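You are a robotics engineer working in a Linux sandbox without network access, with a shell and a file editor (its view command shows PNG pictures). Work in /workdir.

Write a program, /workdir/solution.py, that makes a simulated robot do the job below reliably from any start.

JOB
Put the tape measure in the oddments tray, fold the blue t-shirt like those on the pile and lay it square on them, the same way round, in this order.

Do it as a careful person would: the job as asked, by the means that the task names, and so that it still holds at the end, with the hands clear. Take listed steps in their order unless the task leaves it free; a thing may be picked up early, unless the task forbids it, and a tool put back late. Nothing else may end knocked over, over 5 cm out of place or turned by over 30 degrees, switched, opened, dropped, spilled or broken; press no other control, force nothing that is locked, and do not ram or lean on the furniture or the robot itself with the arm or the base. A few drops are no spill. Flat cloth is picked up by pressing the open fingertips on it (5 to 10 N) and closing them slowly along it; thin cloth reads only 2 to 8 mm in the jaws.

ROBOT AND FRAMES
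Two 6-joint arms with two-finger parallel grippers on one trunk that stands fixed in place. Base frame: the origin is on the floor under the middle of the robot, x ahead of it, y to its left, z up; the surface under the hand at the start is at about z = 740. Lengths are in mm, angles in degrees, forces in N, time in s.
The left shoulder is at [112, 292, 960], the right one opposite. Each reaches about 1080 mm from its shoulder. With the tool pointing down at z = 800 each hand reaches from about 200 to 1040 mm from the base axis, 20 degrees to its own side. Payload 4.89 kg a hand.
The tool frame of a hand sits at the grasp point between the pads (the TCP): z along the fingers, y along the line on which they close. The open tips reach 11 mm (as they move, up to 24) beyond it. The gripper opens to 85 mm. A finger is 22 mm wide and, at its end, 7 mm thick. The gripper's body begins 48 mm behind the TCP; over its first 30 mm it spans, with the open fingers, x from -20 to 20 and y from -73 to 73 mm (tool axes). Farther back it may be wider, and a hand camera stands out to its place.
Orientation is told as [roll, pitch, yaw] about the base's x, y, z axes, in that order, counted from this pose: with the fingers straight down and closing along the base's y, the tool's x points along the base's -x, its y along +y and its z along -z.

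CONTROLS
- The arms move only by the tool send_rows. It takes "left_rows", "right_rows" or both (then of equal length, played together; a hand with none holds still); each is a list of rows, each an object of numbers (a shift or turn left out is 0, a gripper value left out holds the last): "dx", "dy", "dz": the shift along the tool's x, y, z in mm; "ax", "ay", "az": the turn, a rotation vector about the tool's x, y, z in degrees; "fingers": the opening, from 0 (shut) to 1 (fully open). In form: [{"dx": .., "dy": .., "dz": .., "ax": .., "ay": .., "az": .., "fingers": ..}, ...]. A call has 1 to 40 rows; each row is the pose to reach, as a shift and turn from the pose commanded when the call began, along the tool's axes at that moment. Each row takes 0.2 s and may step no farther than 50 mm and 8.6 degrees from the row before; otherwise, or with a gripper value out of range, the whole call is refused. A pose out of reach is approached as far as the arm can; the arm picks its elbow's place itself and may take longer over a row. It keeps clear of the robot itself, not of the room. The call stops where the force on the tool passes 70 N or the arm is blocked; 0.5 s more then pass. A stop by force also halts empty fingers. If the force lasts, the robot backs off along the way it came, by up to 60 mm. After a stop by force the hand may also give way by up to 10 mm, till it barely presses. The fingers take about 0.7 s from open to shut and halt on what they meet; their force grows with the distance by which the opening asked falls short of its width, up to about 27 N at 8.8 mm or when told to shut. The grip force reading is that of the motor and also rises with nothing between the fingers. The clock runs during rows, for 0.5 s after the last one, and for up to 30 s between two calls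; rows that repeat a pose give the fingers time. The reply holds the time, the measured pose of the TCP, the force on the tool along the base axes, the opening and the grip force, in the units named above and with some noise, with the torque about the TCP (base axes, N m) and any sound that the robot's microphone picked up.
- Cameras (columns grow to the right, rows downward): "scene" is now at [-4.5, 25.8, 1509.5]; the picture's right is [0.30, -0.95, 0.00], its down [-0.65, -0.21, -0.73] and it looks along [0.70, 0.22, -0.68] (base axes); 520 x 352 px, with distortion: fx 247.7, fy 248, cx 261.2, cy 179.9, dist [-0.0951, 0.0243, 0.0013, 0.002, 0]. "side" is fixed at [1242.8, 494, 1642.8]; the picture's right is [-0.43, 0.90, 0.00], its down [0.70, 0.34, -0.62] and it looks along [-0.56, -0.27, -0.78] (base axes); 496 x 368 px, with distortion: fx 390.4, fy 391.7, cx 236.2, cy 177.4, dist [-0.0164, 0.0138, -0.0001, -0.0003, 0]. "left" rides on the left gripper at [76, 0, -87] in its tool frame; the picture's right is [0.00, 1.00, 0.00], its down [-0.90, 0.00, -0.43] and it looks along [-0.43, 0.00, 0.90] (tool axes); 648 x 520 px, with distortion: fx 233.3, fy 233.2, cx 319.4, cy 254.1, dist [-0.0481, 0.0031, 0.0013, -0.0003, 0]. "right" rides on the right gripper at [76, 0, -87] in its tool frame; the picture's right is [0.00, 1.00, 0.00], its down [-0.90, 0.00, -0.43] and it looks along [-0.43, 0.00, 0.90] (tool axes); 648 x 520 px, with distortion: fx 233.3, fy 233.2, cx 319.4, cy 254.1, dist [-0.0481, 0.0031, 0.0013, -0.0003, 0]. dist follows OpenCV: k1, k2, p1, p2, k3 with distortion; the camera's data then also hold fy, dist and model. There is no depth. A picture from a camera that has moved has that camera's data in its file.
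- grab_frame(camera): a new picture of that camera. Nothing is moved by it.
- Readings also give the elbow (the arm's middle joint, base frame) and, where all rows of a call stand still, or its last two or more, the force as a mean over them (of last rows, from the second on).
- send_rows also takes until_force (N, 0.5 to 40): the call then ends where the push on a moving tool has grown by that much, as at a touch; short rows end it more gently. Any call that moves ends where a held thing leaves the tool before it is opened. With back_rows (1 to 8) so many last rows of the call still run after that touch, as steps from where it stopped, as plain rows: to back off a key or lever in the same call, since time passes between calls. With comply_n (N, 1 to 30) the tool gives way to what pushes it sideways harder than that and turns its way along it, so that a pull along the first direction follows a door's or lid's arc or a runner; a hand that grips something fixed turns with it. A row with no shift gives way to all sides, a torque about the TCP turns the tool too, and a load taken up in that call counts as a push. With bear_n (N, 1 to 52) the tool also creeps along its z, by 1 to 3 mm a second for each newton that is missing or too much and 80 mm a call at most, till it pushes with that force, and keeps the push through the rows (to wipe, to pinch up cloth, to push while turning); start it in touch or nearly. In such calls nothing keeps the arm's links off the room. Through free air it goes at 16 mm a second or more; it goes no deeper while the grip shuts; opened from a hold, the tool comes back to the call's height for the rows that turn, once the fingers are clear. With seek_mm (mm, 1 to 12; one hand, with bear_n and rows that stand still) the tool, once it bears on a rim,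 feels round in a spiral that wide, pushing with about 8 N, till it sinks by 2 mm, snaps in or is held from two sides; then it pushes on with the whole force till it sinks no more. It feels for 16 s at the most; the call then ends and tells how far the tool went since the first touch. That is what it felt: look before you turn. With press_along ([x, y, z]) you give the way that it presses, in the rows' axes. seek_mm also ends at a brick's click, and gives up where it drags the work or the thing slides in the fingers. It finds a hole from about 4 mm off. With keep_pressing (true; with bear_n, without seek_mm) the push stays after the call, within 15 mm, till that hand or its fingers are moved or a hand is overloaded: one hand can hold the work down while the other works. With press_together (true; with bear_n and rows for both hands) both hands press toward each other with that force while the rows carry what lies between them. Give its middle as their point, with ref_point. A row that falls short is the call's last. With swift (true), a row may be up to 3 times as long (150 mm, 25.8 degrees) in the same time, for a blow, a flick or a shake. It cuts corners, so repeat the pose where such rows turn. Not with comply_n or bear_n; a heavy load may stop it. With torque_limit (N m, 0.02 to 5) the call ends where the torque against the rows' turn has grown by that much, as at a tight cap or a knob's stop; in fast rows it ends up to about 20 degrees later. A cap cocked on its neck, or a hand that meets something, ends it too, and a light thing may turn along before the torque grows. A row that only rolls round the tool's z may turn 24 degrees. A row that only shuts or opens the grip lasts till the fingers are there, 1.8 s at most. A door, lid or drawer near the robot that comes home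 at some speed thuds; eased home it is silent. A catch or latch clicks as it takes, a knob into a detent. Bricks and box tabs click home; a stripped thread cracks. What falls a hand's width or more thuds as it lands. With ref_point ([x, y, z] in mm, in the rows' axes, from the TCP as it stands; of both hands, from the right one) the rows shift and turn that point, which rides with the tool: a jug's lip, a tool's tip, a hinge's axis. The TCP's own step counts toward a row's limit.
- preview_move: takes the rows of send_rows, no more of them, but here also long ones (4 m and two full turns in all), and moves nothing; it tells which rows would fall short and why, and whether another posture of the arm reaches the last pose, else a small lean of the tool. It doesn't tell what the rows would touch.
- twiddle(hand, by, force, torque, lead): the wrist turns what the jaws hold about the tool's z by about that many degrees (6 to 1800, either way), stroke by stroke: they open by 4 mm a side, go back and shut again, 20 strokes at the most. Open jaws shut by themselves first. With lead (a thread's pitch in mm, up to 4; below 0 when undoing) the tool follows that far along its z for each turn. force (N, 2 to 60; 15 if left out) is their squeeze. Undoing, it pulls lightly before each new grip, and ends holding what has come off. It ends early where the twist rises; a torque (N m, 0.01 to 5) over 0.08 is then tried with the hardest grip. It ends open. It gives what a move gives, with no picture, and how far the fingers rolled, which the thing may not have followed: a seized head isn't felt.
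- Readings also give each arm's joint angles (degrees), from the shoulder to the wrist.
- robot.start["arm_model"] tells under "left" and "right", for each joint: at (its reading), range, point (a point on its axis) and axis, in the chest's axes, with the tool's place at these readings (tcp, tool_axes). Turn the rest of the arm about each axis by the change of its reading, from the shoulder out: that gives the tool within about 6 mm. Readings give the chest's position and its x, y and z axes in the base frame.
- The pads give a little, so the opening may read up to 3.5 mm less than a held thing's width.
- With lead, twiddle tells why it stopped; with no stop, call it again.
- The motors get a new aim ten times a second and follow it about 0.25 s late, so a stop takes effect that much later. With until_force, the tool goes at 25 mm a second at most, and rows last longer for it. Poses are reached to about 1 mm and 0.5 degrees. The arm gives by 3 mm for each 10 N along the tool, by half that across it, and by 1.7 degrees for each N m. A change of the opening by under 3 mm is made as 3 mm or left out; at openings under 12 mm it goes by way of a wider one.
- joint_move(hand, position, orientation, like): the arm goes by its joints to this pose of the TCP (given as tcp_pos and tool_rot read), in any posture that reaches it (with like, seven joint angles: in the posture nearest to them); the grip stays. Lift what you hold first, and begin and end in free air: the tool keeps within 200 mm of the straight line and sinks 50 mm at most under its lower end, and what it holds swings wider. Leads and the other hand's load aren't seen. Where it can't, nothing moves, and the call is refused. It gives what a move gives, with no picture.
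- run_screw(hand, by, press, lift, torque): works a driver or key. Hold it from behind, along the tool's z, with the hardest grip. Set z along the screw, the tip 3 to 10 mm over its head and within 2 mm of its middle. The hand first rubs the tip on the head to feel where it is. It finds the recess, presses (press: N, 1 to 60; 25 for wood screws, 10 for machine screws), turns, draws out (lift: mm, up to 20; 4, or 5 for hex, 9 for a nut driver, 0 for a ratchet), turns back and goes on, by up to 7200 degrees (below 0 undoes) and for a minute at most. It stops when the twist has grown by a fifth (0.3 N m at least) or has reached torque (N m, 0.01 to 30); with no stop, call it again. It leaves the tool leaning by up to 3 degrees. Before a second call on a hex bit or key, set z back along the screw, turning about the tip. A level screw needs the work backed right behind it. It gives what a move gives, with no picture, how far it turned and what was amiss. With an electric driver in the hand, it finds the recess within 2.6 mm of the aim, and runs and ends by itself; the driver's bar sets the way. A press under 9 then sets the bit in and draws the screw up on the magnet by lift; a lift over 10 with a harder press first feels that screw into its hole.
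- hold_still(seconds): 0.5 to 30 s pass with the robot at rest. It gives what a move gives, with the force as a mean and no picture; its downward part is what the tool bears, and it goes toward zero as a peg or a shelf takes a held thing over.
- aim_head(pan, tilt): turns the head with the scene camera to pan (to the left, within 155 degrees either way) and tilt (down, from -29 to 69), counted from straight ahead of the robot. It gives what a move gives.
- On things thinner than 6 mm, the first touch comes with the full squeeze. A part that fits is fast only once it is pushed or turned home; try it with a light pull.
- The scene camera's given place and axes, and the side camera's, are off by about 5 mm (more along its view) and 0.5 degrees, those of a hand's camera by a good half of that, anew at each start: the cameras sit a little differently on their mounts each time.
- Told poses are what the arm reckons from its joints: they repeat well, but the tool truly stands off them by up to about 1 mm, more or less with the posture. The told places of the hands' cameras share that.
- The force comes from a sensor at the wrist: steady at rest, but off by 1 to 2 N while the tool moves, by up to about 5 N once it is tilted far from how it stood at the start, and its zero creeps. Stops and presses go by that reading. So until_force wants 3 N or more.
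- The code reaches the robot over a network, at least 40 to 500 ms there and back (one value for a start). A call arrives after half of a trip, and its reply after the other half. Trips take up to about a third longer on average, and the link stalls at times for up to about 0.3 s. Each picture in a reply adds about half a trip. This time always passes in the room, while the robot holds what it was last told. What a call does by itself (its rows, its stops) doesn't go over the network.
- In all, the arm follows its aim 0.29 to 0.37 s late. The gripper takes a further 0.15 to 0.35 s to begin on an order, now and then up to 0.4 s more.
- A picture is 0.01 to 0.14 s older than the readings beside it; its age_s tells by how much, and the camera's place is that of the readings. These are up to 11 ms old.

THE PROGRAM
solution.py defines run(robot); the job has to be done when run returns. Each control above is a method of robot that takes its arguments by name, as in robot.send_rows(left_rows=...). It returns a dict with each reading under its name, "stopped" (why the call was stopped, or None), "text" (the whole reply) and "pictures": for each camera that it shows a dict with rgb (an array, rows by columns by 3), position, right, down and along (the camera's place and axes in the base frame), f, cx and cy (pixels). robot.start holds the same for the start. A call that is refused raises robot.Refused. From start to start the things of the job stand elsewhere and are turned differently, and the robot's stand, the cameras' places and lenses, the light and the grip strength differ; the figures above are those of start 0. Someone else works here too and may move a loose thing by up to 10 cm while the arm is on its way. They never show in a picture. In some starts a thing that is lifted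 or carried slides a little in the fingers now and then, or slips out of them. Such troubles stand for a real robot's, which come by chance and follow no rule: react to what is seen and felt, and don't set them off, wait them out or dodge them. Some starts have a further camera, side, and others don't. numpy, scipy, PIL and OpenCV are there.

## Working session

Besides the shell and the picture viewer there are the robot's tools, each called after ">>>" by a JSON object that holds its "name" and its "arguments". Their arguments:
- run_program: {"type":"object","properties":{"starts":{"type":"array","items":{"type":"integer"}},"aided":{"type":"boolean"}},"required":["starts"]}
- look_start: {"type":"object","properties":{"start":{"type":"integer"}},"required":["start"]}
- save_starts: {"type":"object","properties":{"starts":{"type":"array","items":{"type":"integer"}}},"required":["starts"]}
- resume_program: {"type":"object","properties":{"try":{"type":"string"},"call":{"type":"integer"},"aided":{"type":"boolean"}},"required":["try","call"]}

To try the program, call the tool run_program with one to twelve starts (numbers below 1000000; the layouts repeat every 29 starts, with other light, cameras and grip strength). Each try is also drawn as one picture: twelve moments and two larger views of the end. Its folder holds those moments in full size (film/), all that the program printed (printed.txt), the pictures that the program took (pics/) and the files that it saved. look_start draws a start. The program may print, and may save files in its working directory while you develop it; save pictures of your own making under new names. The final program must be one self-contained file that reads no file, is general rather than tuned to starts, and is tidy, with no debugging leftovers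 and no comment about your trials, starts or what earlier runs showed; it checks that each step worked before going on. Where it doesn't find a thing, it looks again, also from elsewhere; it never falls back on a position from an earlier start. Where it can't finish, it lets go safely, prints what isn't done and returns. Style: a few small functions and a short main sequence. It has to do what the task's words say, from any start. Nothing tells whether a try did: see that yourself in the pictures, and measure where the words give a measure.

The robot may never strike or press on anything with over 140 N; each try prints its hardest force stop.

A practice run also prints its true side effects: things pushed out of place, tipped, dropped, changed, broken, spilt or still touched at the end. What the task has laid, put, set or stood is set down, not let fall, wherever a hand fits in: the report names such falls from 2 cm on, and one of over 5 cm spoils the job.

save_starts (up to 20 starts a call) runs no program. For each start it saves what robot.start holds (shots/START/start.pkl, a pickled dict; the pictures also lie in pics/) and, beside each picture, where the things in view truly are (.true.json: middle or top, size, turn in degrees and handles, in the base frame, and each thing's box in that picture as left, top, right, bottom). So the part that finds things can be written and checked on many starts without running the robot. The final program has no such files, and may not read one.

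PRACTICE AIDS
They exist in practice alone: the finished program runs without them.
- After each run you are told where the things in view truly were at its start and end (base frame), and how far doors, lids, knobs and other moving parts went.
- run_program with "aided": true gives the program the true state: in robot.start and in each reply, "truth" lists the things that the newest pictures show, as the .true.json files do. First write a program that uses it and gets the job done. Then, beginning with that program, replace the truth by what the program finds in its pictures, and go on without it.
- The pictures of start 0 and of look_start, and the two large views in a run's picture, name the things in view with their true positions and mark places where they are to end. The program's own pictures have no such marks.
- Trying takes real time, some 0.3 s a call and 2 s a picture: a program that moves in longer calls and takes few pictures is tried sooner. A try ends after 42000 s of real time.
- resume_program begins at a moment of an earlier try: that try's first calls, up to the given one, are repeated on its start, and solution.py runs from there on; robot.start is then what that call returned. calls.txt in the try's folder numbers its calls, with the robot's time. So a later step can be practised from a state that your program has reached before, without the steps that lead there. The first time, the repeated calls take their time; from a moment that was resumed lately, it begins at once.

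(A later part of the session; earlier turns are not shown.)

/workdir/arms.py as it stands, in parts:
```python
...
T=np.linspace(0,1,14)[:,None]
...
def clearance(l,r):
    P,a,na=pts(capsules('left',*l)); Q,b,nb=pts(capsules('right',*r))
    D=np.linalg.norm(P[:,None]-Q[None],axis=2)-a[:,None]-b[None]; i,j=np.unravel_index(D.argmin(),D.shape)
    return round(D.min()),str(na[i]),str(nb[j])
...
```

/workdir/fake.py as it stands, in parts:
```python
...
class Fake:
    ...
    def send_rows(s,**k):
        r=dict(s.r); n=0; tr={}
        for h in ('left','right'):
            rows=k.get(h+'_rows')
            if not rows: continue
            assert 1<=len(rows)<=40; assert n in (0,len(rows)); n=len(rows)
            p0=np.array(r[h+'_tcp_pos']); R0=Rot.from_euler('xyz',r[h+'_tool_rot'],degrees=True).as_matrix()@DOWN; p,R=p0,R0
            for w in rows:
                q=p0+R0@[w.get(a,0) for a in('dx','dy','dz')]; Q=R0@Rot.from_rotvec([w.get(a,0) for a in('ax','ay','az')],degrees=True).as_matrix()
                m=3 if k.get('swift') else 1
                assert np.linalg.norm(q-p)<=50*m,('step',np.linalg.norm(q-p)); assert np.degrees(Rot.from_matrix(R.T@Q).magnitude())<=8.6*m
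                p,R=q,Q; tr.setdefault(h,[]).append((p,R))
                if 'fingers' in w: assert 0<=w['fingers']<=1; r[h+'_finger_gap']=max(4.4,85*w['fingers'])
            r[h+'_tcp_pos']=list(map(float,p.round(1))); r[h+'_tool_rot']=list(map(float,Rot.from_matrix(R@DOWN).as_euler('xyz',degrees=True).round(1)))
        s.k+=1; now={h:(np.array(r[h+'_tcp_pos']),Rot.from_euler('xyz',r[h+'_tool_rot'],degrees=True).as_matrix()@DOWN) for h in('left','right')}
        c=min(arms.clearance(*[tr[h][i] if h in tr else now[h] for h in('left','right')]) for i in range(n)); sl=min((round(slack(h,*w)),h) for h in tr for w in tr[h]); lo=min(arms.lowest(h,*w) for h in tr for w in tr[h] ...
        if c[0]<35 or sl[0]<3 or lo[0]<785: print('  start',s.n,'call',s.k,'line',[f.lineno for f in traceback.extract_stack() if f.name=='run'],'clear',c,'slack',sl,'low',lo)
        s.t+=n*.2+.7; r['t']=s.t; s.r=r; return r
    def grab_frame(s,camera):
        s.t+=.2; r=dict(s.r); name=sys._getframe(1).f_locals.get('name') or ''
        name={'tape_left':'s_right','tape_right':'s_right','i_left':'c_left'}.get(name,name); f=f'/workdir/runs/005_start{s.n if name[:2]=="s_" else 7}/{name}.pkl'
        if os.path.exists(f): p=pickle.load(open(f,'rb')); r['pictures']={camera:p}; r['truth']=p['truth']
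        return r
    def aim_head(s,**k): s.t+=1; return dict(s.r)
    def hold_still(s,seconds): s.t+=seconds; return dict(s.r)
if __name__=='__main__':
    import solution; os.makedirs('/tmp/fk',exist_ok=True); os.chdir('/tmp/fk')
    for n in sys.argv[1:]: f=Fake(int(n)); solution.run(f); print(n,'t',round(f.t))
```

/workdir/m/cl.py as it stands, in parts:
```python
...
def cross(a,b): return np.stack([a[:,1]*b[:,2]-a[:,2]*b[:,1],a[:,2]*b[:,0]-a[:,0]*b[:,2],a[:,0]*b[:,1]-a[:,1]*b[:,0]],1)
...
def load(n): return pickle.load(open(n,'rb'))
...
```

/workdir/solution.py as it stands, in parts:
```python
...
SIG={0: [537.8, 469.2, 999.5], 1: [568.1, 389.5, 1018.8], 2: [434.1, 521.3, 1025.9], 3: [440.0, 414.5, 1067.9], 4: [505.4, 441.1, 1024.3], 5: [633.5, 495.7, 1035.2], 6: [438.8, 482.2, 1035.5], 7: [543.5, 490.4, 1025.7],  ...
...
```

```bash
cd /workdir; cat > core.py <<'E'
import cv2
import numpy as np
from scipy import ndimage as ndi
from scipy.spatial.transform import Rotation, Slerp

HANDS = ('left', 'right')
SIDE = {'left': 1, 'right': -1}
ARM_BASE = {'left': np.array([60., 420., 960.]), 'right': np.array([60., -420., 960.])}
DOWN = np.diag([-1., 1., -1.])
UP = np.array([0., 0., 1.])
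TIP = 24.                   # from the TCP to the shut fingertips
TABLE = 740.
PILE_TOP = 779.


class Trouble(Exception):
    """A step has not worked."""


# ---------------------------------------------------------------- geometry

def unit(v):
    return v / np.linalg.norm(v, axis=-1, keepdims=True)


def heading(degrees):
    return np.array([np.cos(np.radians(degrees)), np.sin(np.radians(degrees)), 0.])


def angle_of(v):
    return np.degrees(np.arctan2(v[1], v[0]))


def point(x, y, height=0.):
    return np.array([x, y, TABLE + height])


def tipped(toward, degrees):
    """Rotation that leans downward fingers toward a heading."""
    return Rotation.from_rotvec(np.multiply.outer(np.radians(degrees), heading(toward - 90))).as_matrix()


def tool(yaw=0., lean=0., toward=None):
    upright = Rotation.from_euler('z', yaw, degrees=True).as_matrix() @ DOWN
    return tipped(yaw if toward is None else toward, lean) @ upright


def bearing(hand, tip):
    return angle_of(tip - ARM_BASE[hand])


def spare_reach(hand, tip, along):
    """By how much the arm is short of straight with its fingers pointing `along` (one direction a row)."""
    wrist = tip - (TIP + 242) * along - ARM_BASE[hand]
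    swing = np.arctan2(wrist[:, 1], wrist[:, 0]) + SIDE[hand] * np.arcsin(134 / np.hypot(*wrist.T[:2]).clip(134))
    out = np.stack([np.cos(swing), np.sin(swing), 0 * swing], 1)
    knuckle = wrist - 100 * unit(np.cross(along, np.cross(UP, out)))
    return 816 - np.hypot((knuckle * out).sum(1), knuckle[:, 2])


def in_reach(hand, tip, rot, toward=None, spare=10.):
    """The attitude `rot`, leaned outward just enough for the arm to get there."""
    toward = bearing(hand, tip) if toward is None else toward
    rots = tipped(toward, np.arange(0, 90, .5)) @ rot
    return rots[np.argmax(np.minimum(spare_reach(hand, tip, rots[:, :, 2]), spare))]


def lean_of(rot):
    return np.degrees(np.arccos(min(1., -rot[2, 2])))


# ---------------------------------------------------------------- the robot

class Rig:
    """The robot and its latest readings. A pose is a pair: fingertip point, rotation matrix."""

    def __init__(self, robot):
        self.robot, self.last = robot, robot.start

    def rot(self, hand):
        return Rotation.from_euler('xyz', self.last[hand + '_tool_rot'], degrees=True).as_matrix() @ DOWN

    def tip(self, hand):
        return np.array(self.last[hand + '_tcp_pos']) + TIP * self.rot(hand)[:, 2]

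    def gap(self, hand):
        return self.last[hand + '_finger_gap']

    def squeeze(self, hand):
        return self.last[hand + '_grasp_force']

    def look(self, camera):
        return self.robot.grab_frame(camera=camera)['pictures'][camera]

    def jaws(self, hands, openings, **options):
        rows = [{'fingers': float(opening)} for opening in openings]
        self.last = self.robot.send_rows(**{hand + '_rows': rows for hand in hands}, **options)

    def path(self, ways, speed):
        """Poses 0.2 s apart; the hands pass their n-th way points together."""
        tips = {h: np.array([self.tip(h)] + [tip for tip, _ in way]) for h, way in ways.items()}
        rots = {h: Rotation.from_matrix([self.rot(h)] + [rot for _, rot in way]) for h, way in ways.items()}
        knots = np.arange(len(next(iter(tips.values()))))
        fine = np.linspace(0, knots[-1], 12 * knots[-1] + 1)
        cost = 1e-6
        for h in ways:
            tips[h] = np.stack([np.interp(fine, knots, axis) for axis in tips[h].T], 1)
            rots[h] = Rotation.from_matrix([in_reach(h, tip, rot, spare=min(10., 40 * t - 10)) for t, tip, rot
                                            in zip(fine, tips[h], Slerp(knots, rots[h])(fine).as_matrix())])
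            turns = np.degrees((rots[h][:-1].inv() * rots[h][1:]).magnitude())
            steps = np.linalg.norm(np.diff(tips[h], axis=0), axis=1)
            cost = np.maximum(cost, np.maximum(steps / speed, turns / 8.))
        clock = np.r_[0, np.cumsum(cost)]
        pace = np.ones(int(np.ceil(clock[-1])))
        if len(pace) > 1:
            pace = np.r_[1 / 3, 2 / 3, pace[2:], 2 / 3, 1 / 3]
        times = np.minimum(np.cumsum(pace) / pace.sum() * clock[-1], clock[-1])
        return {h: list(zip(np.stack([np.interp(times, clock, axis) for axis in tips[h].T], 1),
                            Slerp(clock, rots[h])(times).as_matrix())) for h in ways}

    def move(self, ways, speed=45., fingers=None, rest=0, **options):
        """Leads each hand of `ways` through its poses. Tells whether it got there without a stop."""
        paths = {h: path + path[-1:] * rest for h, path in self.path(ways, speed).items()}
        origin = {h: (self.tip(h), self.rot(h)) for h in paths}
        for first in range(0, len(next(iter(paths.values()))), 40):
            rows = {}
            for h, path in paths.items():
                rows[h + '_rows'] = [row(origin[h], pose, fingers) for pose in path[first:first + 40]]
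                origin[h] = path[first:first + 40][-1]
            self.last = self.robot.send_rows(**rows, **options)
            if self.last['stopped']:
                return False
        return True


def row(origin, pose, fingers):
    (tip0, rot0), (tip, rot) = origin, pose
    shift = rot0.T @ (tip - TIP * rot[:, 2] - tip0 + TIP * rot0[:, 2])
    turn = Rotation.from_matrix(rot0.T @ rot).as_rotvec(degrees=True)
    values = dict(zip(('dx', 'dy', 'dz', 'ax', 'ay', 'az'), map(float, [*shift, *turn])))
    return values if fingers is None else dict(values, fingers=float(fingers))


# ---------------------------------------------------------------- pictures

CELL = 2.
XS, YS = np.meshgrid(np.arange(480, 1300, CELL), np.arange(-480, 960, CELL), indexing='ij')


def project(picture, points):
    offset = points - picture['position']
    depth = offset @ picture['along']
    x, y = (offset @ picture[axis] / np.maximum(depth, 1e-3) for axis in ('right', 'down'))
    k1, k2, p1, p2, k3 = picture['dist']
    r = x * x + y * y
    radial = 1 + r * (k1 + r * (k2 + r * k3))
    u = picture['f'] * (x * radial + 2 * p1 * x * y + p2 * (r + 2 * x * x)) + picture['cx']
    v = picture['fy'] * (y * radial + p1 * (r + 2 * y * y) + 2 * p2 * x * y) + picture['cy']
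    return [np.where((depth < 1) | (r > 5), -1e4, c).astype(np.float32) for c in (u, v)]


def chart(picture, z):
    """The picture laid onto the level plane z; black where that is out of view."""
    u, v = project(picture, np.stack([XS, YS, np.full_like(XS, z)], -1))
    return cv2.remap(cv2.GaussianBlur(picture['rgb'].astype(np.float32), (0, 0), .6), u, v, cv2.INTER_LINEAR)


def disc(mm):
    return cv2.getStructuringElement(cv2.MORPH_ELLIPSE, (int(mm / CELL) | 1,) * 2)


def opened(mask, mm):
    return cv2.morphologyEx(mask.astype(np.uint8), cv2.MORPH_OPEN, disc(mm)) > 0


def closed(mask, mm):
    return cv2.morphologyEx(mask.astype(np.uint8), cv2.MORPH_CLOSE, disc(mm)) > 0


def spots(mask):
    return np.stack([XS[mask], YS[mask]], 1)


def blobs(mask, least):
    """The connected parts of more than `least` square mm, largest first."""
    labels, count = ndi.label(mask)
    areas = ndi.sum(mask, labels, range(1, count + 1)) * CELL ** 2
    return [labels == i + 1 for i in np.argsort(-areas) if areas[i] > least]


def blueness(image):
    return (image[..., 2] - image[..., 0]) / (image[..., 2] + image[..., 0] + 8)


def cloth(image):
    return opened(ndi.binary_fill_holes((blueness(image) > .1) & (image[..., 2] > 1.08 * image[..., 1])), 8)


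def table_top(image):
    """The table's outline and its colour."""
    tone = blueness(image)
    warm = (image[..., 0] > image[..., 1]) & (tone < -.06) & (image[..., 0] > 50)
    wood = np.median(tone[warm & (XS > 650) & (abs(YS - 300) < 450)])
    top = np.zeros(tone.shape, np.uint8)
    for part in blobs(opened(warm & (tone < wood * .7), 14), 1e4)[:1]:
        cv2.fillConvexPoly(top, cv2.convexHull(cv2.findNonZero(part.astype(np.uint8))), 1)
    return top > 0, wood


def find_edge(picture):
    """x of the table's near edge."""
    top, _ = table_top(chart(picture, TABLE))
    return np.median(XS[top[:, abs(YS[0] - 300) < 200].argmax(0), 0]) + 2


def find_tape(picture, z):
    """The foot of the tape measure, if it stands at the height z."""
    image = chart(picture, z + 11)
    yellow = (blueness(image) < -.42) & (image[..., 1] > .55 * image[..., 0]) & (image[..., 0] > 50)
    for part in blobs(opened(ndi.binary_fill_holes(yellow), 30), 1500):
        if part.sum() * CELL ** 2 < 6000:
            return np.r_[spots(part).mean(0), z]
    return None


def find_tray(picture):
    """Middle and turn of the tray."""
    image = chart(picture, TABLE + 12)
    top, wood = table_top(image)
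    tone = blueness(image)
    grey = top & (XS < 1100) & (tone > wood * .62) & (tone < .08) & ~ndi.binary_dilation(cloth(image), disc(20))
    for part in blobs(opened(ndi.binary_fill_holes(closed(grey, 10)), 50), 7000):
        _, size, _ = cv2.minAreaRect(spots(part).astype(np.float32))
        if 85 < min(size) and max(size) < 150 and np.median(image[part]) > .3 * np.median(image[top]):
            turn = cv2.minAreaRect(spots(ndi.binary_dilation(part, disc(24)) & grey).astype(np.float32))[2]
            return np.r_[spots(part).mean(0), TABLE], (turn + 45) % 90 - 45
    return None


def find_pile(picture):
    """Middle of the pile's top, and the heading of its collars."""
    parts = blobs(cloth(chart(picture, 760.)) & (XS > 560), 4e4)
    middle, _, turn = cv2.minAreaRect(spots(min(parts, key=lambda part: YS[part].mean())).astype(np.float32))
    turn = (turn + 45) % 90 - 45
    return np.r_[middle, PILE_TOP] + 7 * heading(turn), turn


def find_hem_corners(picture):
    """For each hand a hem corner of the loose shirt, and the heading of the side seam from it."""
    parts = blobs(cloth(chart(picture, TABLE + 2)) & (XS > 560), 4e4)
    shirt = spots(max(parts, key=lambda part: YS[part].mean()))
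    hull = cv2.convexHull(shirt.astype(np.float32))[:, 0]
    apart = np.linalg.norm(hull[:, None] - hull[None], axis=2)
    ends = sorted(hull[list(np.unravel_index(apart.argmax(), apart.shape))], key=lambda end: -end[1])
    corners = {}
    for hand, end in zip(HANDS, ends):
        inward = shirt[np.linalg.norm(shirt - end, axis=1) < 55].mean(0) - end
        corners[hand] = np.r_[end - 5 * unit(inward), TABLE], angle_of(inward) + 45 * SIDE[hand]
    return corners
E
cat > dbg.py <<'E'


import builtins, pickle
np.set_printoptions(precision=1, suppress=True)
def print(*a, **k): builtins.print(*a, file=open('log.txt', 'a'))
def layout(robot): return min(SIG, key=lambda s: np.linalg.norm(np.subtract(SIG[s], robot.start['left_tcp_pos'])))
def show(rig, tag):
    r = rig.last
    print(tag, 't=%.1f' % r['t'], (r['stopped'] or '')[:70], ' | '.join('%s %s lean %.0f F%s gap %s@%s' % (h[0], rig.tip(h).round().astype(int).tolist(), lean_of(rig.rot(h)), np.round(r[h + '_force']).astype(int).tolist(), r[h + '_finger_gap'], r[h + '_grasp_force']) for h in HANDS))
def keep(rig, camera, name, tell=False):
    r = rig.robot.grab_frame(camera=camera); pic = r['pictures'][camera]; truth = r.get('truth')
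    pickle.dump(dict(pic, truth=truth), open(name + '.pkl', 'wb'))
    for t in truth or []:
        if tell and t['name'] == 'blue works t-shirt': print('   ', name, {k: t[k] for k in ('own_corners', 'neck', 'top_z', 'lies_open', 'corners')})
    return pic
E
cat > body.py <<'E'


STARTS=[0,1,2,4,5,7,9,11,14,18,10,23]
#       close  again  lay1  F-lay  place   G opening, force
VARS=[ ('slow','open','even','even','table',.42,6),('fast','open','drag','drag','table',.7,9),('ramp','open','even','drag','table',.55,6),('slow','lift','drag','even','pile',.42,9),
       ('fast','lift','even','drag','table',.42,10),('ramp','lift','drag','even','table',.7,6),('ramp','open','drag','drag','table',.9,9),('fast','wide','even','even','pile',.7,6),
       ('ramp','wide','drag','even','table',.3,9),('slow','wide','even','drag','table',.55,10),('fast','open','drag','even','table',.55,6),('ramp','tiny','even','drag','pile',.55,9)]
SURVEY = {'left': [(point(680, 420, 390), tool(0, 18))], 'right': [(point(680, -120, 390), tool(0, 18))]}


def touching(rot):
    """How far the middle of the fingertips is over a surface that their edge touches."""
    return 11 * np.hypot(*rot[:2, 2]) * UP


def on_pile(pile, spot, margin=0.):
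    offset = spot - pile[0]
    return abs(offset @ heading(pile[1])) < 186 + margin and abs(offset @ heading(pile[1] + 90)) < 140 + margin


def spot_tape(picture, pile):
    tape = find_tape(picture, PILE_TOP)
    return tape if tape is not None and on_pile(pile, tape) else find_tape(picture, TABLE)


def take_tape(rig, hand, tape, pile):
    rot = in_reach(hand, tape + 60 * UP, tool(bearing(hand, tape)))
    if not rig.move({hand: [(tape + 130 * UP, rot)]}, fingers=1):
        return None
    seen = spot_tape(keep(rig, hand, 'tape_' + hand), pile); print('tape', tape, seen)
    if seen is None or np.linalg.norm(seen - tape) > 25:
        return None
    if not rig.move({hand: [(seen + 55 * UP, rot), (seen + 30 * UP, rot)]}):
        return None
    if not rig.move({hand: [(seen + 2 * UP + touching(rot), rot)]}, speed=8, until_force=5):
        show(rig, 'bump'); return None
    rig.jaws([hand], [0]); show(rig, 'grip')
    return rig.tip(hand) - seen if 45 < rig.gap(hand) < 62 else None


def set_down(rig, hand, tip, rot):
    if not rig.move({hand: [(np.r_[tip[:2], max(tip[2] + 40, 825)], rot), (tip + 34 * UP, rot)]}):
        return False
    rig.move({hand: [(tip - 6 * UP, rot)]}, speed=8, until_force=4); show(rig, 'set')
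    if rig.gap(hand) < 45 or rig.tip(hand)[2] > tip[2] + 10:
        return False
    rig.jaws([hand], [.78])
    return True


def carry_tape(rig, tape, tray, pile):
    far = lean_of(in_reach('left', tape + 60 * UP, tool(bearing('left', tape)))) > 26
    hand = 'right' if far else 'left'
    if not far:
        rig.move({'right': [(point(640, -330, 360), tool(0, 10))]})
    hold = take_tape(rig, hand, tape, pile)
    if hold is None:
        return hand
    rot = rig.rot(hand); lifted = np.r_[rig.tip(hand)[:2], 825]
    if far:
        if rig.move({hand: [(lifted, rot)]}):
            set_down(rig, hand, pile[0] - 110 * heading(pile[1]) + 70 * heading(pile[1] + 90) + hold, rot)
        return hand
    for _ in range(3):
        turn = tool(tray[1] + 45 - bearing(hand, tape)) @ DOWN
        if not rig.move({hand: [(lifted, rig.rot(hand)), (tray[0] + [60, -90, 130], turn @ rot)]}):
            show(rig, 'lost'); break
        seen = find_tray(keep(rig, hand, 'tray')); print('tray', tray, seen)
        tray = seen or tray
        turn = tool(tray[1] + 45 - bearing(hand, tape)) @ DOWN
        if set_down(rig, hand, tray[0] + 4 * UP + turn @ hold, turn @ rot) or rig.gap(hand) < 45:
            break
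        lifted = np.r_[rig.tip(hand)[:2], 825]
    return hand


def stow_tape(rig):
    for n in range(7):
        rig.move(SURVEY, fingers=1)
        left, right = keep(rig, 'left', 's%d_left' % n), keep(rig, 'right', 's%d_right' % n)
        pile = find_pile(right); seen = find_tray(left); tray = seen or tray
        tape = spot_tape(left, pile)
        if tape is None or tape[1] < 150:
            tape = spot_tape(right, pile)
        print('survey', 'tape', tape, 'tray', seen, 'pile', pile)
        if tape is None:
            continue
        if np.linalg.norm(tape - tray[0]) < 32:
            return left, pile, tray
        hand = carry_tape(rig, tape, tray, pile)
        rig.move({hand: [(rig.tip(hand) + 110 * UP, rig.rot(hand))]})
    raise Trouble('tape')


def pinch(rig, poses, close, again, opening=.42, force=6):
    rig.move({h: [(tip + 100 * UP, rot), (tip + 25 * UP, rot), (tip + 5 * UP + touching(rot), rot)] for h, (tip, rot) in poses.items()}, fingers=opening)
    show(rig, 'down'); steps = int((opening - .16) / .06) + 1
    if close == 'slow': rig.jaws(poses, [opening, (opening + .16) / 2, .16, 0], bear_n=force)
    elif close == 'fast': rig.jaws(poses, [opening, opening, opening, 0], bear_n=force)
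    else:
        rows = [dict(fingers=float(f), dx=.3 * (i % 2 + 1)) for i, f in enumerate([opening] * 3 + list(np.linspace(opening, .16, steps)[1:]) + [0] * 4)]
        rig.last = rig.robot.send_rows(**{h + '_rows': rows for h in poses}, bear_n=force)
    show(rig, 'pinch')
    for _ in range(2):
        weak = [h for h in poses if rig.squeeze(h) < 15]
        if not weak: break
        if again == 'lift': rig.move({h: [(rig.tip(h) + 3 * UP, rig.rot(h))] for h in weak}); show(rig, 'eased')
        rig.jaws(weak, {'open': [.15, 0], 'lift': [.15, 0], 'wide': [.26, 0], 'tiny': [.02, 0]}[again]); show(rig, 'again')


def let_go(rig, opening=.4):
    rig.jaws(HANDS, [opening])
    return {h: [(rig.tip(h) - 25 * rig.rot(h)[:, 2] + 45 * UP, rig.rot(h))] for h in HANDS}


def run(robot):
    rig = Rig(robot); close, again, lay1, lay2, place, g_open, g_force = var = VARS[STARTS.index(layout(robot))]; print('variant', var)
    left, pile, tray = stow_tape(rig); pc, py = pile; PU, PL = heading(py), heading(py + 90)
    edge = find_edge(left); side = pc + 143 * PL + np.linspace(-186, 160, 30)[:, None] * PU; pile_left = side[side[:, 0] < edge + 380, 1].max()
    poses = {}
    for h, (corner, yaw) in find_hem_corners(left).items():
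        tip = corner - 27 * SIDE[h] * heading(yaw + 90) + 14 * heading(yaw)
        poses[h] = tip, in_reach(h, tip + 25 * UP, tool(yaw), yaw)
    pinch(rig, poses, close, again)
    cy = pile_left + 258; print('edge', edge, 'cy', cy)
    def across(way, span, y):
        return {h: [(point(x, y + SIDE[h] * span / 2, z), tool(0, lean)) for x, z, lean in way] for h in HANDS}
    x0 = edge + (15 if lay1 == 'even' else -8)
    ways = across([(800, 340, 25), (720, 620, 42), (x0 + 20, 690, 45), (x0, 690, 45)], 450, cy)
    rig.move({h: [(poses[h][0] + 60 * UP, poses[h][1])] + ways[h] for h in HANDS}, rest=3); show(rig, 'hang'); keep(rig, 'side', 'a', 1)
    way = [(x0, 650, 45)] if lay1 == 'even' else [(x0, 662, 45), (edge + 110, 585, 45)]
    rig.move(across(way + [(edge + 378, 280, 45)], 450, cy), speed=40); show(rig, 'turn'); keep(rig, 'side', 'b', 1); keep(rig, 'scene', 'b_scene')
    rig.move(across([(edge + 230, 125, 25), (edge + 98, 16, 20)], 450, cy), speed=42); show(rig, 'hem')
    up = let_go(rig)
    rig.move({h: up[h] + [(point(edge + 220, cy + SIDE[h] * 150, 300), tool(0, 22))] for h in HANDS})
    views = {h: keep(rig, h, 'c_' + h) for h in HANDS}; keep(rig, 'side', 'c', 1)
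    shirt = spots(cloth(chart(views['left'], TABLE + 10)) & (XS > edge - 20) & (XS < edge + 480) & (YS > cy - 230))
    band = lambda y: shirt[abs(shirt[:, 1] - y) < 12, 0]
    far = {h: band(cy + SIDE[h] * 195).max() for h in HANDS}
    rim = shirt[abs(shirt[:, 0] - far['left'] + 35) < 15, 1].max(); print('fold', far, 'left rim', rim - cy, 'collar', band(cy + 65).min(), band(cy - 65).min())
    poses = {}
    for h in HANDS:
        tip = point(far[h] - 16, cy + SIDE[h] * 208, 2); yaw = 0 if h == 'left' else 15
        poses[h] = tip, in_reach(h, tip + 25 * UP, tool(yaw), yaw)
    pinch(rig, poses, close, again)
    line = pile_left + 72 if place == 'table' else pc[1] + 85; c2 = line - 143; xf = edge + 30 if place == 'table' else pc[0] - 160; span = 418
    top = across([(edge + 300, 200, 30), (edge + 300, 420, 45)], span, cy)
    reach = 60 + np.sqrt(1050 ** 2 - (420 - c2 - span / 2) ** 2); x1 = min(xf + (345 if lay2 == 'even' else 400), reach); print('x1', x1, xf, c2)
    way = across([(x1, 430, 45)], span, c2)
    rig.move({h: [(poses[h][0] + [-10, 0, 60], poses[h][1])] + top[h] + way[h] for h in HANDS}, rest=2); show(rig, 'fhang'); keep(rig, 'side', 'd', 1); keep(rig, 'scene', 'd_scene')
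    way = across([(x1, 385, 45), (xf + 200, 225 if lay2 == 'even' else 205, 30), (xf + 60, 85, 22), (xf, 18, 20)], span, c2)
    for h in HANDS:
        if on_pile(pile, way[h][-1][0], 25): way[h][-1][0][2] += 39
    rig.move(way, speed=40); show(rig, 'flipped')
    up = let_go(rig)
    rig.move({h: up[h] + [(point(xf + 110, c2 + y, 320), tool(0, 22))] for h, y in zip(HANDS, (250, -60))})
    views = {h: keep(rig, h, 'e_' + h) for h in HANDS}; keep(rig, 'side', 'e', 1)
    z = 2 if place == 'table' else 42; near = xf - 16
    if place == 'table':
        shirt = spots(cloth(chart(views['left'], TABLE + 8)) & (XS > edge - 20) & (XS < edge + 560)); near = band(line).min(); print('near', near, 'far', band(line).max(), 'rim', shirt[abs(shirt[:, 0] - near - 60) < 12, 1].max() - c2)
    F, G = point(max(near + 20, edge + 14), line, z), point(near + 262, line, z)
    RF, RG = tool(0, 6, -20), in_reach('right', G + 25 * UP, tool(15, 10), 15)
    rig.move({'left': [(point(F[0], F[1] + 110, 200), RF)], 'right': [(point(G[0] - 30, G[1] - 90, 200), RG)]})
    pinch(rig, {'left': (F, RF), 'right': (G, RG)}, close, again, g_open, g_force); keep(rig, 'right', 'f_right')
    span = G[0] - F[0] + 3; u = -186 + F[0] - near + 2
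    def along(way):
        return {'left': [(pc + u * PU + l * PL + z * UP, tool(py, lean, py - 70)) for l, z, lean in way],
                'right': [(pc + (u + span) * PU + l * PL + z * UP, tool(py + 15, 10)) for l, z, lean in way]}
    way = along([(70, 300, 25), (49, 510, 30)])
    rig.move({'left': [(F + [0, -10, 70], RF)] + way['left'], 'right': [(G + [0, -10, 70], RG)] + way['right']}, rest=3); show(rig, 'line')
    keep(rig, 'side', 'g', 1); keep(rig, 'scene', 'g_scene')
    rig.move(along([(49, 468, 30), (-140, 280, 30)]), speed=35); show(rig, 'half'); keep(rig, 'side', 'h', 1); keep(rig, 'scene', 'h_scene')
    rig.move(along([(0, 145, 25), (130, 22, 20)]), speed=35); show(rig, 'landed')
    up = let_go(rig, .35)
    rig.move({'left': up['left'] + [(point(pc[0] - 150, pc[1] + 330, 320), tool(-20, 18))], 'right': up['right'] + [(point(pc[0] - 70, pc[1], 350), tool(0, 22))]}); show(rig, 'end')
    keep(rig, 'side', 'm', 1); keep(rig, 'left', 'm_left'); keep(rig, 'right', 'm_right')
E
cat > mk.py <<'E'
import pickle,sys
sig={s:pickle.load(open(f'/workdir/shots/{s}/start.pkl','rb'))['left_tcp_pos'] for s in range(29)}
open('solution.py','w').write(open('core.py').read()+f"\nSIG={sig}"+open('dbg.py').read()+open(sys.argv[1] if len(sys.argv)>1 else 'body.py').read())
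E
python3 - <<'E'
s=open('/workdir/fake.py').read()
a=s.index("    def grab_frame"); b=s.index("    def aim_head")
s=s[:a]+'''    def grab_frame(s,camera):
        s.t+=.2; r=dict(s.r); name=sys._getframe(1).f_locals.get('name') or ''
        f=f'/workdir/runs/006_start{s.n}/'+({'s0_left':'s_left','s0_right':'s_right','tape_left':'s_right','tape_right':'s_right','tray':'s_left'}.get(name) or ('t_'+camera if name[0]=='s' else 'none'))+'.pkl'
        if os.path.exists(f): p=pickle.load(open(f,'rb'))
        else:
            p=dict(position=np.array([850,200,3000.]),right=np.array([0,-1,0.]),down=np.array([-1,0,0.]),along=np.array([0,0,-1.]),f=1130,fy=1130,cx=400,cy=300,dist=[0]*5); im=np.zeros((600,800,3),np.uint8)+np.uint8([200,180,140])
            x=np.array([s.r[h+'_tcp_pos'] for h in('left','right')]); cy=x[:,1].mean()-(95 if name[0]=='e' else 0); x0=x[0,0]-(200 if name[0]=='c' else 115)
            im[int(300-(x0+362-850)/2):int(300-(x0-850)/2),int(400-(cy+243-200)/2):int(400-(cy-243-200)/2)]=(70,110,190); p['rgb']=im
        r['pictures']={camera:p}; r['truth']=p.get('truth')
        return r
'''+s[b:]
s=s.replace("r[h+'_finger_gap']=max(4.4,85*w['fingers'])","r[h+'_finger_gap']=max(4.4,85*w['fingers']) if w['fingers'] or r[h+'_finger_gap']<80 else 54")
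open('/workdir/fake.py','w').write(s)
E
python3 mk.py; rm -f /tmp/fk/log.txt; time python3 fake.py 0 1 2 4 5 7 11 14 18 2>&1 | tail -60; head -50 /tmp/fk/log.txt | cut -c1-200
```

```text
  start 0 call 16 line [399] clear (375, 'link', 'f1') slack (-183, 'right') low (718, 'cam')
  start 0 call 17 line [405] clear (309, 'link', 'link') slack (-182, 'right') low (730, 'cam')
  start 0 call 35 line [445] clear (-53, 'link', 'w2') slack (10, 'right') low (824, 'link')
  start 0 call 36 line [447] clear (-53, 'link', 'w2') slack (2, 'right') low (905, 'upper')
  start 0 call 37 line [448] clear (33, 'w3', 'w2') slack (6, 'right') low (844, 'link')
0 t 101
  start 1 call 35 line [445] clear (-9, 'link', 'w2') slack (10, 'right') low (824, 'link')
  start 1 call 36 line [447] clear (-6, 'link', 'w2') slack (1, 'right') low (905, 'upper')
1 t 98
  start 2 call 22 line [420] clear (173, 'link', 'link') slack (10, 'right') low (778, 'cam')
  start 2 call 23 line [420] clear (296, 'link', 'link') slack (11, 'right') low (777, 'cam')
  start 2 call 24 line [420] clear (296, 'link', 'link') slack (11, 'right') low (777, 'cam')
  start 2 call 25 line [420] clear (296, 'link', 'link') slack (11, 'right') low (777, 'cam')
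  start 2 call 31 line [439] clear (28, 'w3', 'w2') slack (10, 'right') low (810, 'cam')
  start 2 call 32 line [439] clear (30, 'w3', 'w2') slack (11, 'right') low (809, 'cam')
  start 2 call 33 line [439] clear (30, 'w3', 'w2') slack (11, 'right') low (810, 'cam')
  start 2 call 34 line [439] clear (30, 'w3', 'w2') slack (11, 'right') low (810, 'cam')
  start 2 call 35 line [445] clear (9, 'link', 'w2') slack (10, 'right') low (823, 'cam')
  start 2 call 36 line [447] clear (5, 'link', 'w2') slack (3, 'right') low (905, 'upper')
2 t 102
  start 4 call 35 line [439] clear (0, 'w3', 'w2') slack (11, 'right') low (846, 'cam')
  start 4 call 36 line [439] clear (3, 'w3', 'w2') slack (12, 'right') low (846, 'cam')
  start 4 call 37 line [439] clear (3, 'w3', 'w2') slack (12, 'right') low (849, 'cam')
  start 4 call 38 line [439] clear (3, 'w3', 'w2') slack (12, 'right') low (849, 'cam')
  start 4 call 39 line [439] clear (3, 'w3', 'w2') slack (12, 'right') low (852, 'cam')
  start 4 call 40 line [439] clear (3, 'w3', 'w2') slack (12, 'right') low (852, 'cam')
  start 4 call 41 line [445] clear (2, 'w3', 'w2') slack (10, 'right') low (865, 'cam')
  start 4 call 42 line [447] clear (9, 'link', 'w2') slack (3, 'right') low (905, 'upper')
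4 t 103
  start 5 call 41 line [445] clear (15, 'link', 'w2') slack (10, 'right') low (830, 'link')
  start 5 call 42 line [447] clear (20, 'link', 'w2') slack (3, 'right') low (905, 'upper')
5 t 102
  start 7 call 41 line [445] clear (0, 'link', 'w2') slack (10, 'left') low (830, 'link')
  start 7 call 42 line [447] clear (5, 'link', 'w2') slack (1, 'right') low (905, 'upper')
7 t 107
  start 11 call 31 line [439] clear (14, 'w3', 'w2') slack (10, 'right') low (850, 'link')
  start 11 call 32 line [439] clear (19, 'w3', 'w2') slack (13, 'right') low (850, 'link')
  start 11 call 33 line [439] clear (19, 'w3', 'w2') slack (13, 'right') low (850, 'link')
  start 11 call 34 line [439] clear (19, 'w3', 'w2') slack (13, 'right') low (850, 'link')
  start 11 call 35 line [445] clear (-16, 'link', 'w2') slack (10, 'right') low (864, 'link')
  start 11 call 36 line [447] clear (-16, 'link', 'w2') slack (2, 'right') low (905, 'upper')
11 t 97
  start 14 call 22 line [420] clear (181, 'link', 'link') slack (10, 'left') low (725, 'cam')
  start 14 call 23 line [420] clear (309, 'link', 'link') slack (10, 'right') low (725, 'cam')
  start 14 call 24 line [420] clear (309, 'link', 'link') slack (9, 'right') low (725, 'cam')
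  start 14 call 25 line [420] clear (309, 'link', 'link') slack (9, 'right') low (725, 'cam')
  start 14 call 26 line [425] clear (278, 'link', 'link') slack (10, 'right') low (740, 'cam')
  start 14 call 31 line [439] clear (21, 'w3', 'w2') slack (11, 'right') low (792, 'cam')
  start 14 call 32 line [439] clear (21, 'w3', 'w2') slack (11, 'right') low (792, 'cam')
  start 14 call 33 line [439] clear (21, 'w3', 'w2') slack (12, 'right') low (792, 'cam')
  start 14 call 34 line [439] clear (21, 'w3', 'w2') slack (12, 'right') low (792, 'cam')
  start 14 call 35 line [445] clear (20, 'w3', 'w2') slack (10, 'right') low (806, 'cam')
14 t 102
  start 18 call 13 line [399] clear (370, 'link', 'f1') slack (-106, 'right') low (709, 'cam')
  start 18 call 14 line [399] clear (378, 'link', 'f1') slack (-106, 'right') low (709, 'cam')
  start 18 call 15 line [399] clear (378, 'link', 'f1') slack (-106, 'right') low (709, 'cam')
  start 18 call 16 line [399] clear (378, 'link', 'f1') slack (-106, 'right') low (709, 'cam')
  start 18 call 17 line [405] clear (310, 'link', 'link') slack (-104, 'right') low (721, 'cam')
  start 18 call 36 line [447] clear (43, 'link', 'w2') slack (2, 'right') low (905, 'upper')
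18 t 101
variant ('slow', 'open', 'even', 'even', 'table', 0.42, 6)
survey tape [ 860.2 -168.5  779. ] tray (array([701.3, 636.5, 740. ]), 0.0) pile (array([ 899.3, -166. ,  779. ]), 17.650123596191406)
tape [ 860.2 -168.5  779. ] [ 860.2 -168.5  779. ]
grip t=13.4  l [860, -169, 785] lean 20 F[0, 0, 0] gap 54@0.0 | r [640, -330, 1100] lean 10 F[0, 0, 0] gap 85.0@0.1
tray (array([701.3, 636.5, 740. ]), 0.0) (array([701.3, 636.5, 740. ]), 0.0)
set t=22.3  l [701, 636, 744] lean 20 F[0, 0, 0] gap 54@0.0 | r [640, -330, 1100] lean 10 F[0, 0, 0] gap 85.0@0.1
survey tape [702.4 633.5 740. ] tray (array([702., 638., 740.]), 0.0) pile (array([ 901.4, -166.2,  779. ]), 18.43494987487793)
down t=33.1  l [829, 470, 745] lean 0 F[0, 0, 0] gap 35.699999999999996@0.0 | r [1107, 152, 754] lean 68 F[0, 0, 0] gap 35.699999999999996@0.1
pinch t=34.6  l [829, 470, 745] lean 0 F[0, 0, 0] gap 4.4@0.0 | r [1107, 152, 754] lean 68 F[0, 0, 0] gap 4.4@0.1
again t=35.7  l [829, 470, 745] lean 0 F[0, 0, 0] gap 4.4@0.0 | r [1107, 152, 754] lean 68 F[0, 0, 0] gap 4.4@0.1
again t=36.8  l [829, 470, 745] lean 0 F[0, 0, 0] gap 4.4@0.0 | r [1107, 152, 754] lean 68 F[0, 0, 0] gap 4.4@0.1
edge 600.0 cy 266.75298296238975
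hang t=44.1  l [615, 492, 1430] lean 45 F[0, 0, 0] gap 4.4@0.0 | r [615, 42, 1430] lean 45 F[0, 0, 0] gap 4.4@0.1
turn t=48.2  l [978, 492, 1020] lean 45 F[0, 0, 0] gap 4.4@0.0 | r [978, 42, 1020] lean 45 F[0, 0, 0] gap 4.4@0.1
hem t=51.7  l [698, 492, 756] lean 20 F[0, 0, 0] gap 4.4@0.0 | r [698, 42, 756] lean 20 F[0, 0, 0] gap 4.4@0.1
fold {'left': np.float64(974.0), 'right': np.float64(974.0)} left rim 241.24701703761025 collar 616.0 616.0
down t=58.6  l [958, 475, 747] lean 0 F[0, 0, 0] gap 35.699999999999996@0.0 | r [958, 59, 752] lean 26 F[0, 0, 0] gap 35.699999999999996@0.1
pinch t=60.1  l [958, 475, 747] lean 0 F[0, 0, 0] gap 4.4@0.0 | r [958, 59, 752] lean 26 F[0, 0, 0] gap 4.4@0.1
again t=61.2  l [958, 475, 747] lean 0 F[0, 0, 0] gap 4.4@0.0 | r [958, 59, 752] lean 26 F[0, 0, 0] gap 4.4@0.1
again t=62.3  l [958, 475, 747] lean 0 F[0, 0, 0] gap 4.4@0.0 | r [958, 59, 752] lean 26 F[0, 0, 0] gap 4.4@0.1
x1 975.0 630.0 -62.24701703761028
fhang t=67.4  l [975, 147, 1170] lean 45 F[0, 0, 0] gap 4.4@0.0 | r [975, -271, 1170] lean 45 F[0, 0, 0] gap 4.4@0.1
flipped t=71.7  l [630, 147, 758] lean 20 F[0, 0, 0] gap 4.4@0.0 | r [630, -271, 758] lean 20 F[0, 0, 0] gap 4.4@0.1
near 618.0 far 978.0 rim 244.24701703761028
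down t=80.5  l [638, 81, 748] lean 6 F[0, 0, 0] gap 35.699999999999996@0.0 | r [880, 81, 749] lean 11 F[0, 0, 0] gap 35.699999999999996@0.1
pinch t=82.0  l [638, 81, 748] lean 6 F[0, 0, 0] gap 4.4@0.0 | r [880, 81, 749] lean 11 F[0, 0, 0] gap 4.4@0.1
again t=83.1  l [638, 81, 748] lean 6 F[0, 0, 0] gap 4.4@0.0 | r [880, 81, 749] lean 11 F[0, 0, 0] gap 4.4@0.1
again t=84.2  l [638, 81, 748] lean 6 F[0, 0, 0] gap 4.4@0.0 | r [880, 81, 749] lean 11 F[0, 0, 0] gap 4.4@0.1
line t=89.1  l [730, -172, 1289] lean 37 F[0, 0, 0] gap 4.4@0.0 | r [963, -94, 1289] lean 49 F[0, 0, 0] gap 4.4@0.1
half t=92.6  l [790, -351, 1059] lean 50 F[0, 0, 0] gap 4.4@0.0 | r [1023, -273, 1059] lean 28 F[0, 0, 0] gap 4.4@0.1
landed t=96.3  l [705, -95, 801] lean 20 F[0, 0, 0] gap 4.4@0.0 | r [937, -17, 801] lean 13 F[0, 0, 0] gap 4.4@0.1
end t=100.1  l [751, 164, 1060] lean 18 F[0, 0, 0] gap 29.749999999999996@0.0 | r [831, -166, 1090] lean 22 F[0, 0, 0] gap 29.749999999999996@0.1
variant ('fast', 'open', 'drag', 'drag', 'table', 0.7, 9)
survey tape [ 814.6 -163.8  779. ] tray (array([700.7, 645.3, 740. ]), 0.0) pile (array([ 854. , -170.3,  779. ]), 5.19442892074585)
tape [ 814.6 -163.8  779. ] [ 814.6 -163.8  779. ]
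grip t=14.6  l [815, -164, 783] lean 11 F[0, 0, 0] gap 54@0.1 | r [640, -330, 1100] lean 10 F[0, 0, 0] gap 85.0@0.1
tray (array([700.7, 645.3, 740. ]), 0.0) (array([700.7, 645.3, 740. ]), 0.0)
set t=23.5  l [701, 645, 742] lean 11 F[0, 0, 0] gap 54@0.1 | r [640, -330, 1100] lean 10 F[0, 0, 0] gap 85.0@0.1
survey tape [701.5 650.7 740. ] tray (array([701.5, 645. , 740. ]), 0.0) pile (array([ 856.8, -167.1,  779. ]), 4.39870548248291)
down t=32.5  l [781, 520, 745] lean 0 F[0, 0, 0] gap 35.699999999999996@0.1 | r [811, 116, 746] lean 2 F[0, 0, 0] gap 35.699999999999996@0.1
pinch t=34.0  l [781, 520, 745] lean 0 F[0, 0, 0] gap 4.4@0.1 | r [811, 116, 746] lean 2 F[0, 0, 0] gap 4.4@0.1
again t=35.1  l [781, 520, 745] lean 0 F[0, 0, 0] gap 4.4@0.1 | r [811, 116, 746] lean 2 F[0, 0, 0] gap 4.4@0.1
again t=36.2  l [781, 520, 745] lean 0 F[0, 0, 0] gap 4.4@0.1 | r [811, 116, 746] lean 2 F[0, 0, 0] gap 4.4@0.1
edge 598.0 cy 243.0125220159958
hang t=41.5  l [590, 468, 1430] lean 45 F[0, 0, 0] gap 4.4@0.1 | r [590, 18, 1430] lean 45 F[0, 0, 0] gap 4.4@0.1
turn t=45.8  l [976, 468, 1020] lean 45 F[0, 0, 0] gap 4.4@0.1 | r [976, 18, 1020] lean 45 F[0, 0, 0] gap 4.4@0.1
hem t=49.3  l [696, 468, 756] lean 20 F[0, 0, 0] gap 4.4@0.1 | r [696, 18, 756] lean 20 F[0, 0, 0] gap 4.4@0.1
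fold {'left': np.float64(972.0), 'right': np.float64(972.0)} left rim 240.9874779840042 collar 614.0 614.0
down t=56.2  l [956, 451, 747] lean 0 F[0, 0, 0] gap 35.699999999999996@0.1 | r [956, 35, 751] lean 22 F[0, 0, 0] gap 35.699999999999996@0.1
pinch t=57.7  l [956, 451, 747] lean 0 F[0, 0, 0] gap 4.4@0.1 | r [956, 35, 751] lean 22 F[0, 0, 0] gap 4.4@0.1
real	0m30.650s
user	0m26.548s
sys	0m2.073s
```

```bash
cd /workdir; cat > tmp1.py <<'E'
from core import *
import pickle, arms, itertools
P=pickle.load(open('piles.pkl','rb'))
def cl(l,r): return arms.clearance(arms.at(*l),arms.at(*r))[0]
def pl(pc,py,edge):
    side=pc+143*heading(py+90)+np.linspace(-186,160,30)[:,None]*heading(py); return side[side[:,0]<edge+380,1].max()
S=[0,4,7,8,9,14,18,19,20,22,23,27]
print('pinch')
for yr,yl,ll in((15,0,6),(25,0,6),(25,0,18),(30,-15,18),(20,-15,22)):
    o=[]
    for s in S:
        pc,py,edge=P[s]; y=pl(pc,py,edge)+72; F=point(edge+34,y); G=point(edge+276,y); RG=in_reach('right',G+25*UP,tool(yr),yr)
        o.append((cl((F,tool(yl,ll)),(G,RG)),round(lean_of(RG))))
    print(yr,yl,ll,o)
for l,z in((70,300),(49,500),(-140,280),(0,145),(130,22)):
    print(l,z)
    for (tl,ll),(tr,lr) in itertools.product(((-70,30),(-45,45),(-70,50),(0,45)),((20,0),(60,30),(70,45))):
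        o=[]
        for s in S:
            pc,py,edge=P[s]; F=pc-164*heading(py)+l*heading(py+90)+z*UP; G=F+245*heading(py)
            RF=in_reach('left',F,tool(py,ll,py+tl)); RG=in_reach('right',G,tool(py+25,lr,py+tr))
            ok=min(spare_reach('left',F,RF[None,:,2])[0],spare_reach('right',G,RG[None,:,2])[0])>3
            o.append(cl((F,RF),(G,RG)) if ok else -999)
        print('   ',tl,ll,tr,lr,min(o),o)
E
python3 tmp1.py
```

```text
pinch
15 0 6 [(40, 10), (33, 14), (58, 4), (35, 13), (11, 20), (17, 28), (41, 10), (20, 23), (14, 19), (48, 8), (33, 14), (8, 24)]
25 0 6 [(47, 10), (42, 14), (60, 4), (43, 12), (26, 19), (36, 26), (48, 9), (36, 21), (26, 18), (53, 7), (42, 14), (25, 23)]
25 0 18 [(87, 10), (78, 14), (105, 4), (81, 12), (56, 19), (58, 26), (89, 9), (64, 21), (58, 18), (96, 7), (79, 14), (50, 23)]
30 -15 18 [(96, 10), (90, 13), (110, 4), (91, 12), (70, 19), (75, 25), (97, 9), (79, 20), (71, 18), (102, 7), (89, 14), (66, 23)]
20 -15 22 [(103, 10), (93, 14), (121, 4), (96, 13), (67, 20), (65, 27), (105, 10), (74, 21), (69, 19), (112, 7), (92, 14), (60, 24)]
70 300
    -70 30 20 0 -3 [4, 37, 75, 34, 44, 70, 99, 78, -2, 22, 95, -3]
    -70 30 60 30 45 [52, 96, 105, 96, 106, 120, 122, 124, 54, 67, 116, 45]
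    -70 30 70 45 84 [87, 139, 130, 139, 139, 143, 143, 143, 100, 104, 143, 84]
    -45 45 20 0 23 [44, 60, 107, 53, 58, 91, 127, 104, 23, 52, 123, 33]
    -45 45 60 30 67 [75, 118, 132, 115, 121, 136, 144, 144, 73, 91, 141, 67]
    -45 45 70 45 101 [106, 147, 149, 144, 144, 149, 149, 149, 115, 124, 149, 101]
    -70 50 20 0 21 [34, 68, 100, 67, 77, 104, 125, 108, 21, 45, 120, 22]
    -70 50 60 30 78 [84, 130, 136, 129, 126, 135, 143, 143, 87, 99, 143, 78]
    -70 50 70 45 117 [121, 146, 148, 144, 144, 148, 148, 148, 125, 138, 148, 117]
    0 45 20 0 16 [16, 58, 39, 45, 33, 77, 113, 103, 25, 25, 87, 23]
    0 45 60 30 32 [32, 101, 62, 90, 88, 118, 137, 138, 58, 46, 114, 39]
    0 45 70 45 49 [49, 133, 77, 128, 133, 146, 146, 146, 82, 63, 133, 56]
49 500
    -70 30 20 0 -59 [-59, 19, 0, 32, 51, 65, 49, 50, -29, -39, 35, -56]
    -70 30 60 30 39 [42, 96, 70, 101, 115, 118, 105, 108, 55, 55, 95, 39]
    -70 30 70 45 -999 [87, 139, 118, 137, -999, 140, 141, 139, 122, 99, 139, 98]
    -45 45 20 0 -52 [-52, 30, 20, 40, 50, 78, 68, 64, -29, -39, 55, -48]
    -45 45 60 30 38 [39, 97, 88, 101, 114, 123, 124, 123, 53, 54, 114, 38]
    -45 45 70 45 -999 [86, 142, 134, 142, -999, 145, 146, 144, 123, 99, 146, 96]
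    -70 50 20 0 -39 [-39, 44, 31, 44, 55, 82, 82, 83, -11, -17, 67, -37]
    -70 50 60 30 43 [45, 102, 104, 107, 119, 124, 131, 126, 59, 62, 128, 43]
    -70 50 70 45 -999 [91, 145, 140, 139, -999, 145, 146, 144, 125, 104, 146, 102]
    0 45 20 0 -41 [-34, -11, 18, 0, 23, 39, 53, 35, -41, -29, 47, -38]
    0 45 60 30 6 [6, 62, 65, 75, 96, 97, 100, 89, 28, 19, 92, 10]
    0 45 70 45 -999 [76, 121, 102, 142, -999, 139, 138, 134, 120, 78, 130, 89]
-140 280
    -70 30 20 0 18 [26, 52, 80, 49, 57, 93, 98, 104, 26, 42, 85, 18]
    -70 30 60 30 37 [43, 99, 98, 94, 106, 109, 103, 105, 55, 66, 99, 37]
    -70 30 70 45 72 [72, 121, 118, 123, 140, 135, 125, 128, 90, 93, 121, 72]
    -45 45 20 0 37 [49, 95, 53, 82, 75, 127, 90, 116, 37, 57, 74, 39]
    -45 45 60 30 42 [50, 126, 102, 120, 121, 135, 129, 131, 55, 71, 126, 42]
    -45 45 70 45 66 [70, 144, 113, 146, 149, 149, 148, 149, 82, 90, 144, 66]
    -70 50 20 0 17 [26, 85, 102, 75, 72, 119, 122, 140, 22, 50, 105, 17]
    -70 50 60 30 37 [43, 128, 124, 125, 127, 141, 133, 135, 56, 72, 129, 37]
    -70 50 70 45 72 [74, 148, 148, 148, 148, 148, 148, 148, 92, 100, 148, 72]
    0 45 20 0 -999 [-999, -3, -60, 14, 38, 45, -30, 2, -999, -999, -48, -999]
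    0 45 60 30 -999 [-999, 19, -22, 36, 60, 79, 44, 51, -999, -999, 20, -999]
    0 45 70 45 -999 [-999, 36, -25, 53, 78, 96, 51, 63, -999, -999, 23, -999]
0 145
    -70 30 20 0 25 [35, 82, 112, 70, 61, 102, 139, 121, 31, 52, 135, 25]
    -70 30 60 30 71 [81, 107, 101, 110, 111, 122, 115, 117, 76, 96, 109, 71]
    -70 30 70 45 90 [98, 133, 123, 137, 143, 143, 142, 143, 101, 116, 135, 90]
    -45 45 20 0 73 [73, 115, 105, 98, 87, 130, 173, 158, 78, 90, 149, 79]
    -45 45 60 30 89 [89, 133, 128, 136, 136, 144, 140, 142, 102, 113, 135, 97]
    -45 45 70 45 104 [104, 149, 146, 149, 149, 149, 149, 149, 123, 127, 149, 112]
    -70 50 20 0 68 [86, 108, 156, 95, 89, 128, 169, 150, 68, 97, 170, 74]
    -70 50 60 30 100 [109, 138, 131, 141, 141, 143, 143, 143, 106, 125, 141, 100]
    -70 50 70 45 123 [130, 148, 148, 148, 148, 148, 148, 148, 135, 148, 148, 123]
    0 45 20 0 -40 [-21, 36, -40, 62, 87, 105, 30, 57, 14, -1, 0, -18]
    0 45 60 30 -9 [-9, 69, 55, 81, 111, 137, 131, 129, 15, -7, 107, -3]
    0 45 70 45 -9 [-9, 86, 57, 100, 130, 146, 139, 141, 16, -9, 115, -2]
130 22
    -70 30 20 0 51 [62, 73, 118, 59, 58, 89, 137, 111, 51, 70, 134, 53]
    -70 30 60 30 93 [98, 118, 110, 111, 113, 132, 128, 129, 93, 101, 122, 98]
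    -70 30 70 45 118 [119, 143, 137, 143, 139, 143, 143, 143, 121, 124, 143, 118]
    -45 45 20 0 76 [113, 100, 162, 83, 76, 113, 159, 139, 85, 116, 163, 102]
    -45 45 60 30 119 [125, 143, 136, 134, 131, 142, 144, 144, 119, 128, 144, 125]
    -45 45 70 45 141 [143, 149, 149, 148, 144, 149, 149, 149, 143, 147, 149, 141]
    -70 50 20 0 77 [103, 101, 153, 90, 91, 121, 155, 138, 77, 105, 159, 91]
    -70 50 60 30 124 [127, 143, 142, 137, 130, 141, 143, 143, 124, 131, 143, 127]
    -70 50 70 45 144 [148, 148, 148, 148, 144, 148, 148, 148, 147, 148, 148, 148]
    0 45 20 0 18 [18, 100, 35, 81, 56, 104, 120, 140, 39, 23, 87, 24]
    0 45 60 30 13 [24, 126, 124, 118, 103, 141, 141, 142, 41, 48, 137, 13]
    0 45 70 45 12 [16, 143, 131, 145, 140, 146, 146, 146, 47, 51, 146, 12]
```

```bash
cd /workdir; python3 -c "
import pickle
s=pickle.load(open('shots/0/start.pkl','rb'))
m=s['arm_model']['right']
print(m if not isinstance(m,dict) else {k:v for k,v in m.items()})
"
```

```text
{'at': [18.2, 24.73, 0.0, 80.86, 105.6, 89.98, 18.16], 'range': [[-170.0, 170.0], [-95.0, 112.0], [0.0, 0.0], [2.0, 164.0], [-66.0, 273.0], [-170.0, 170.0], [-175.0, 175.0]], 'point': [[60.0, -420.0, 0.0], [16.9, -288.9, 0.0], [16.9, -288.9, 0.0], [226.7, -357.8, 386.0], [585.4, -239.9, 280.7], [545.7, -119.3, 280.7], [640.7, -88.0, 180.7]], 'axis': [[0.0, 0.0, 1.0], [-0.3123, 0.95, 0.0], [0.0, 0.0, 0.0], [-0.3123, 0.95, 0.0], [0.3123, -0.95, 0.0], [-0.95, -0.3123, -0.0001], [0.0, 0.0003, -1.0]], 'slides': [False, False, False, False, False, False, False], 'tcp': [640.7, -88.0, 38.7], 'tool_axes': [[-1.0, -0.0007, 0.0], [-0.0007, 1.0, 0.0003], [0.0, 0.0003, -1.0]]}
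```

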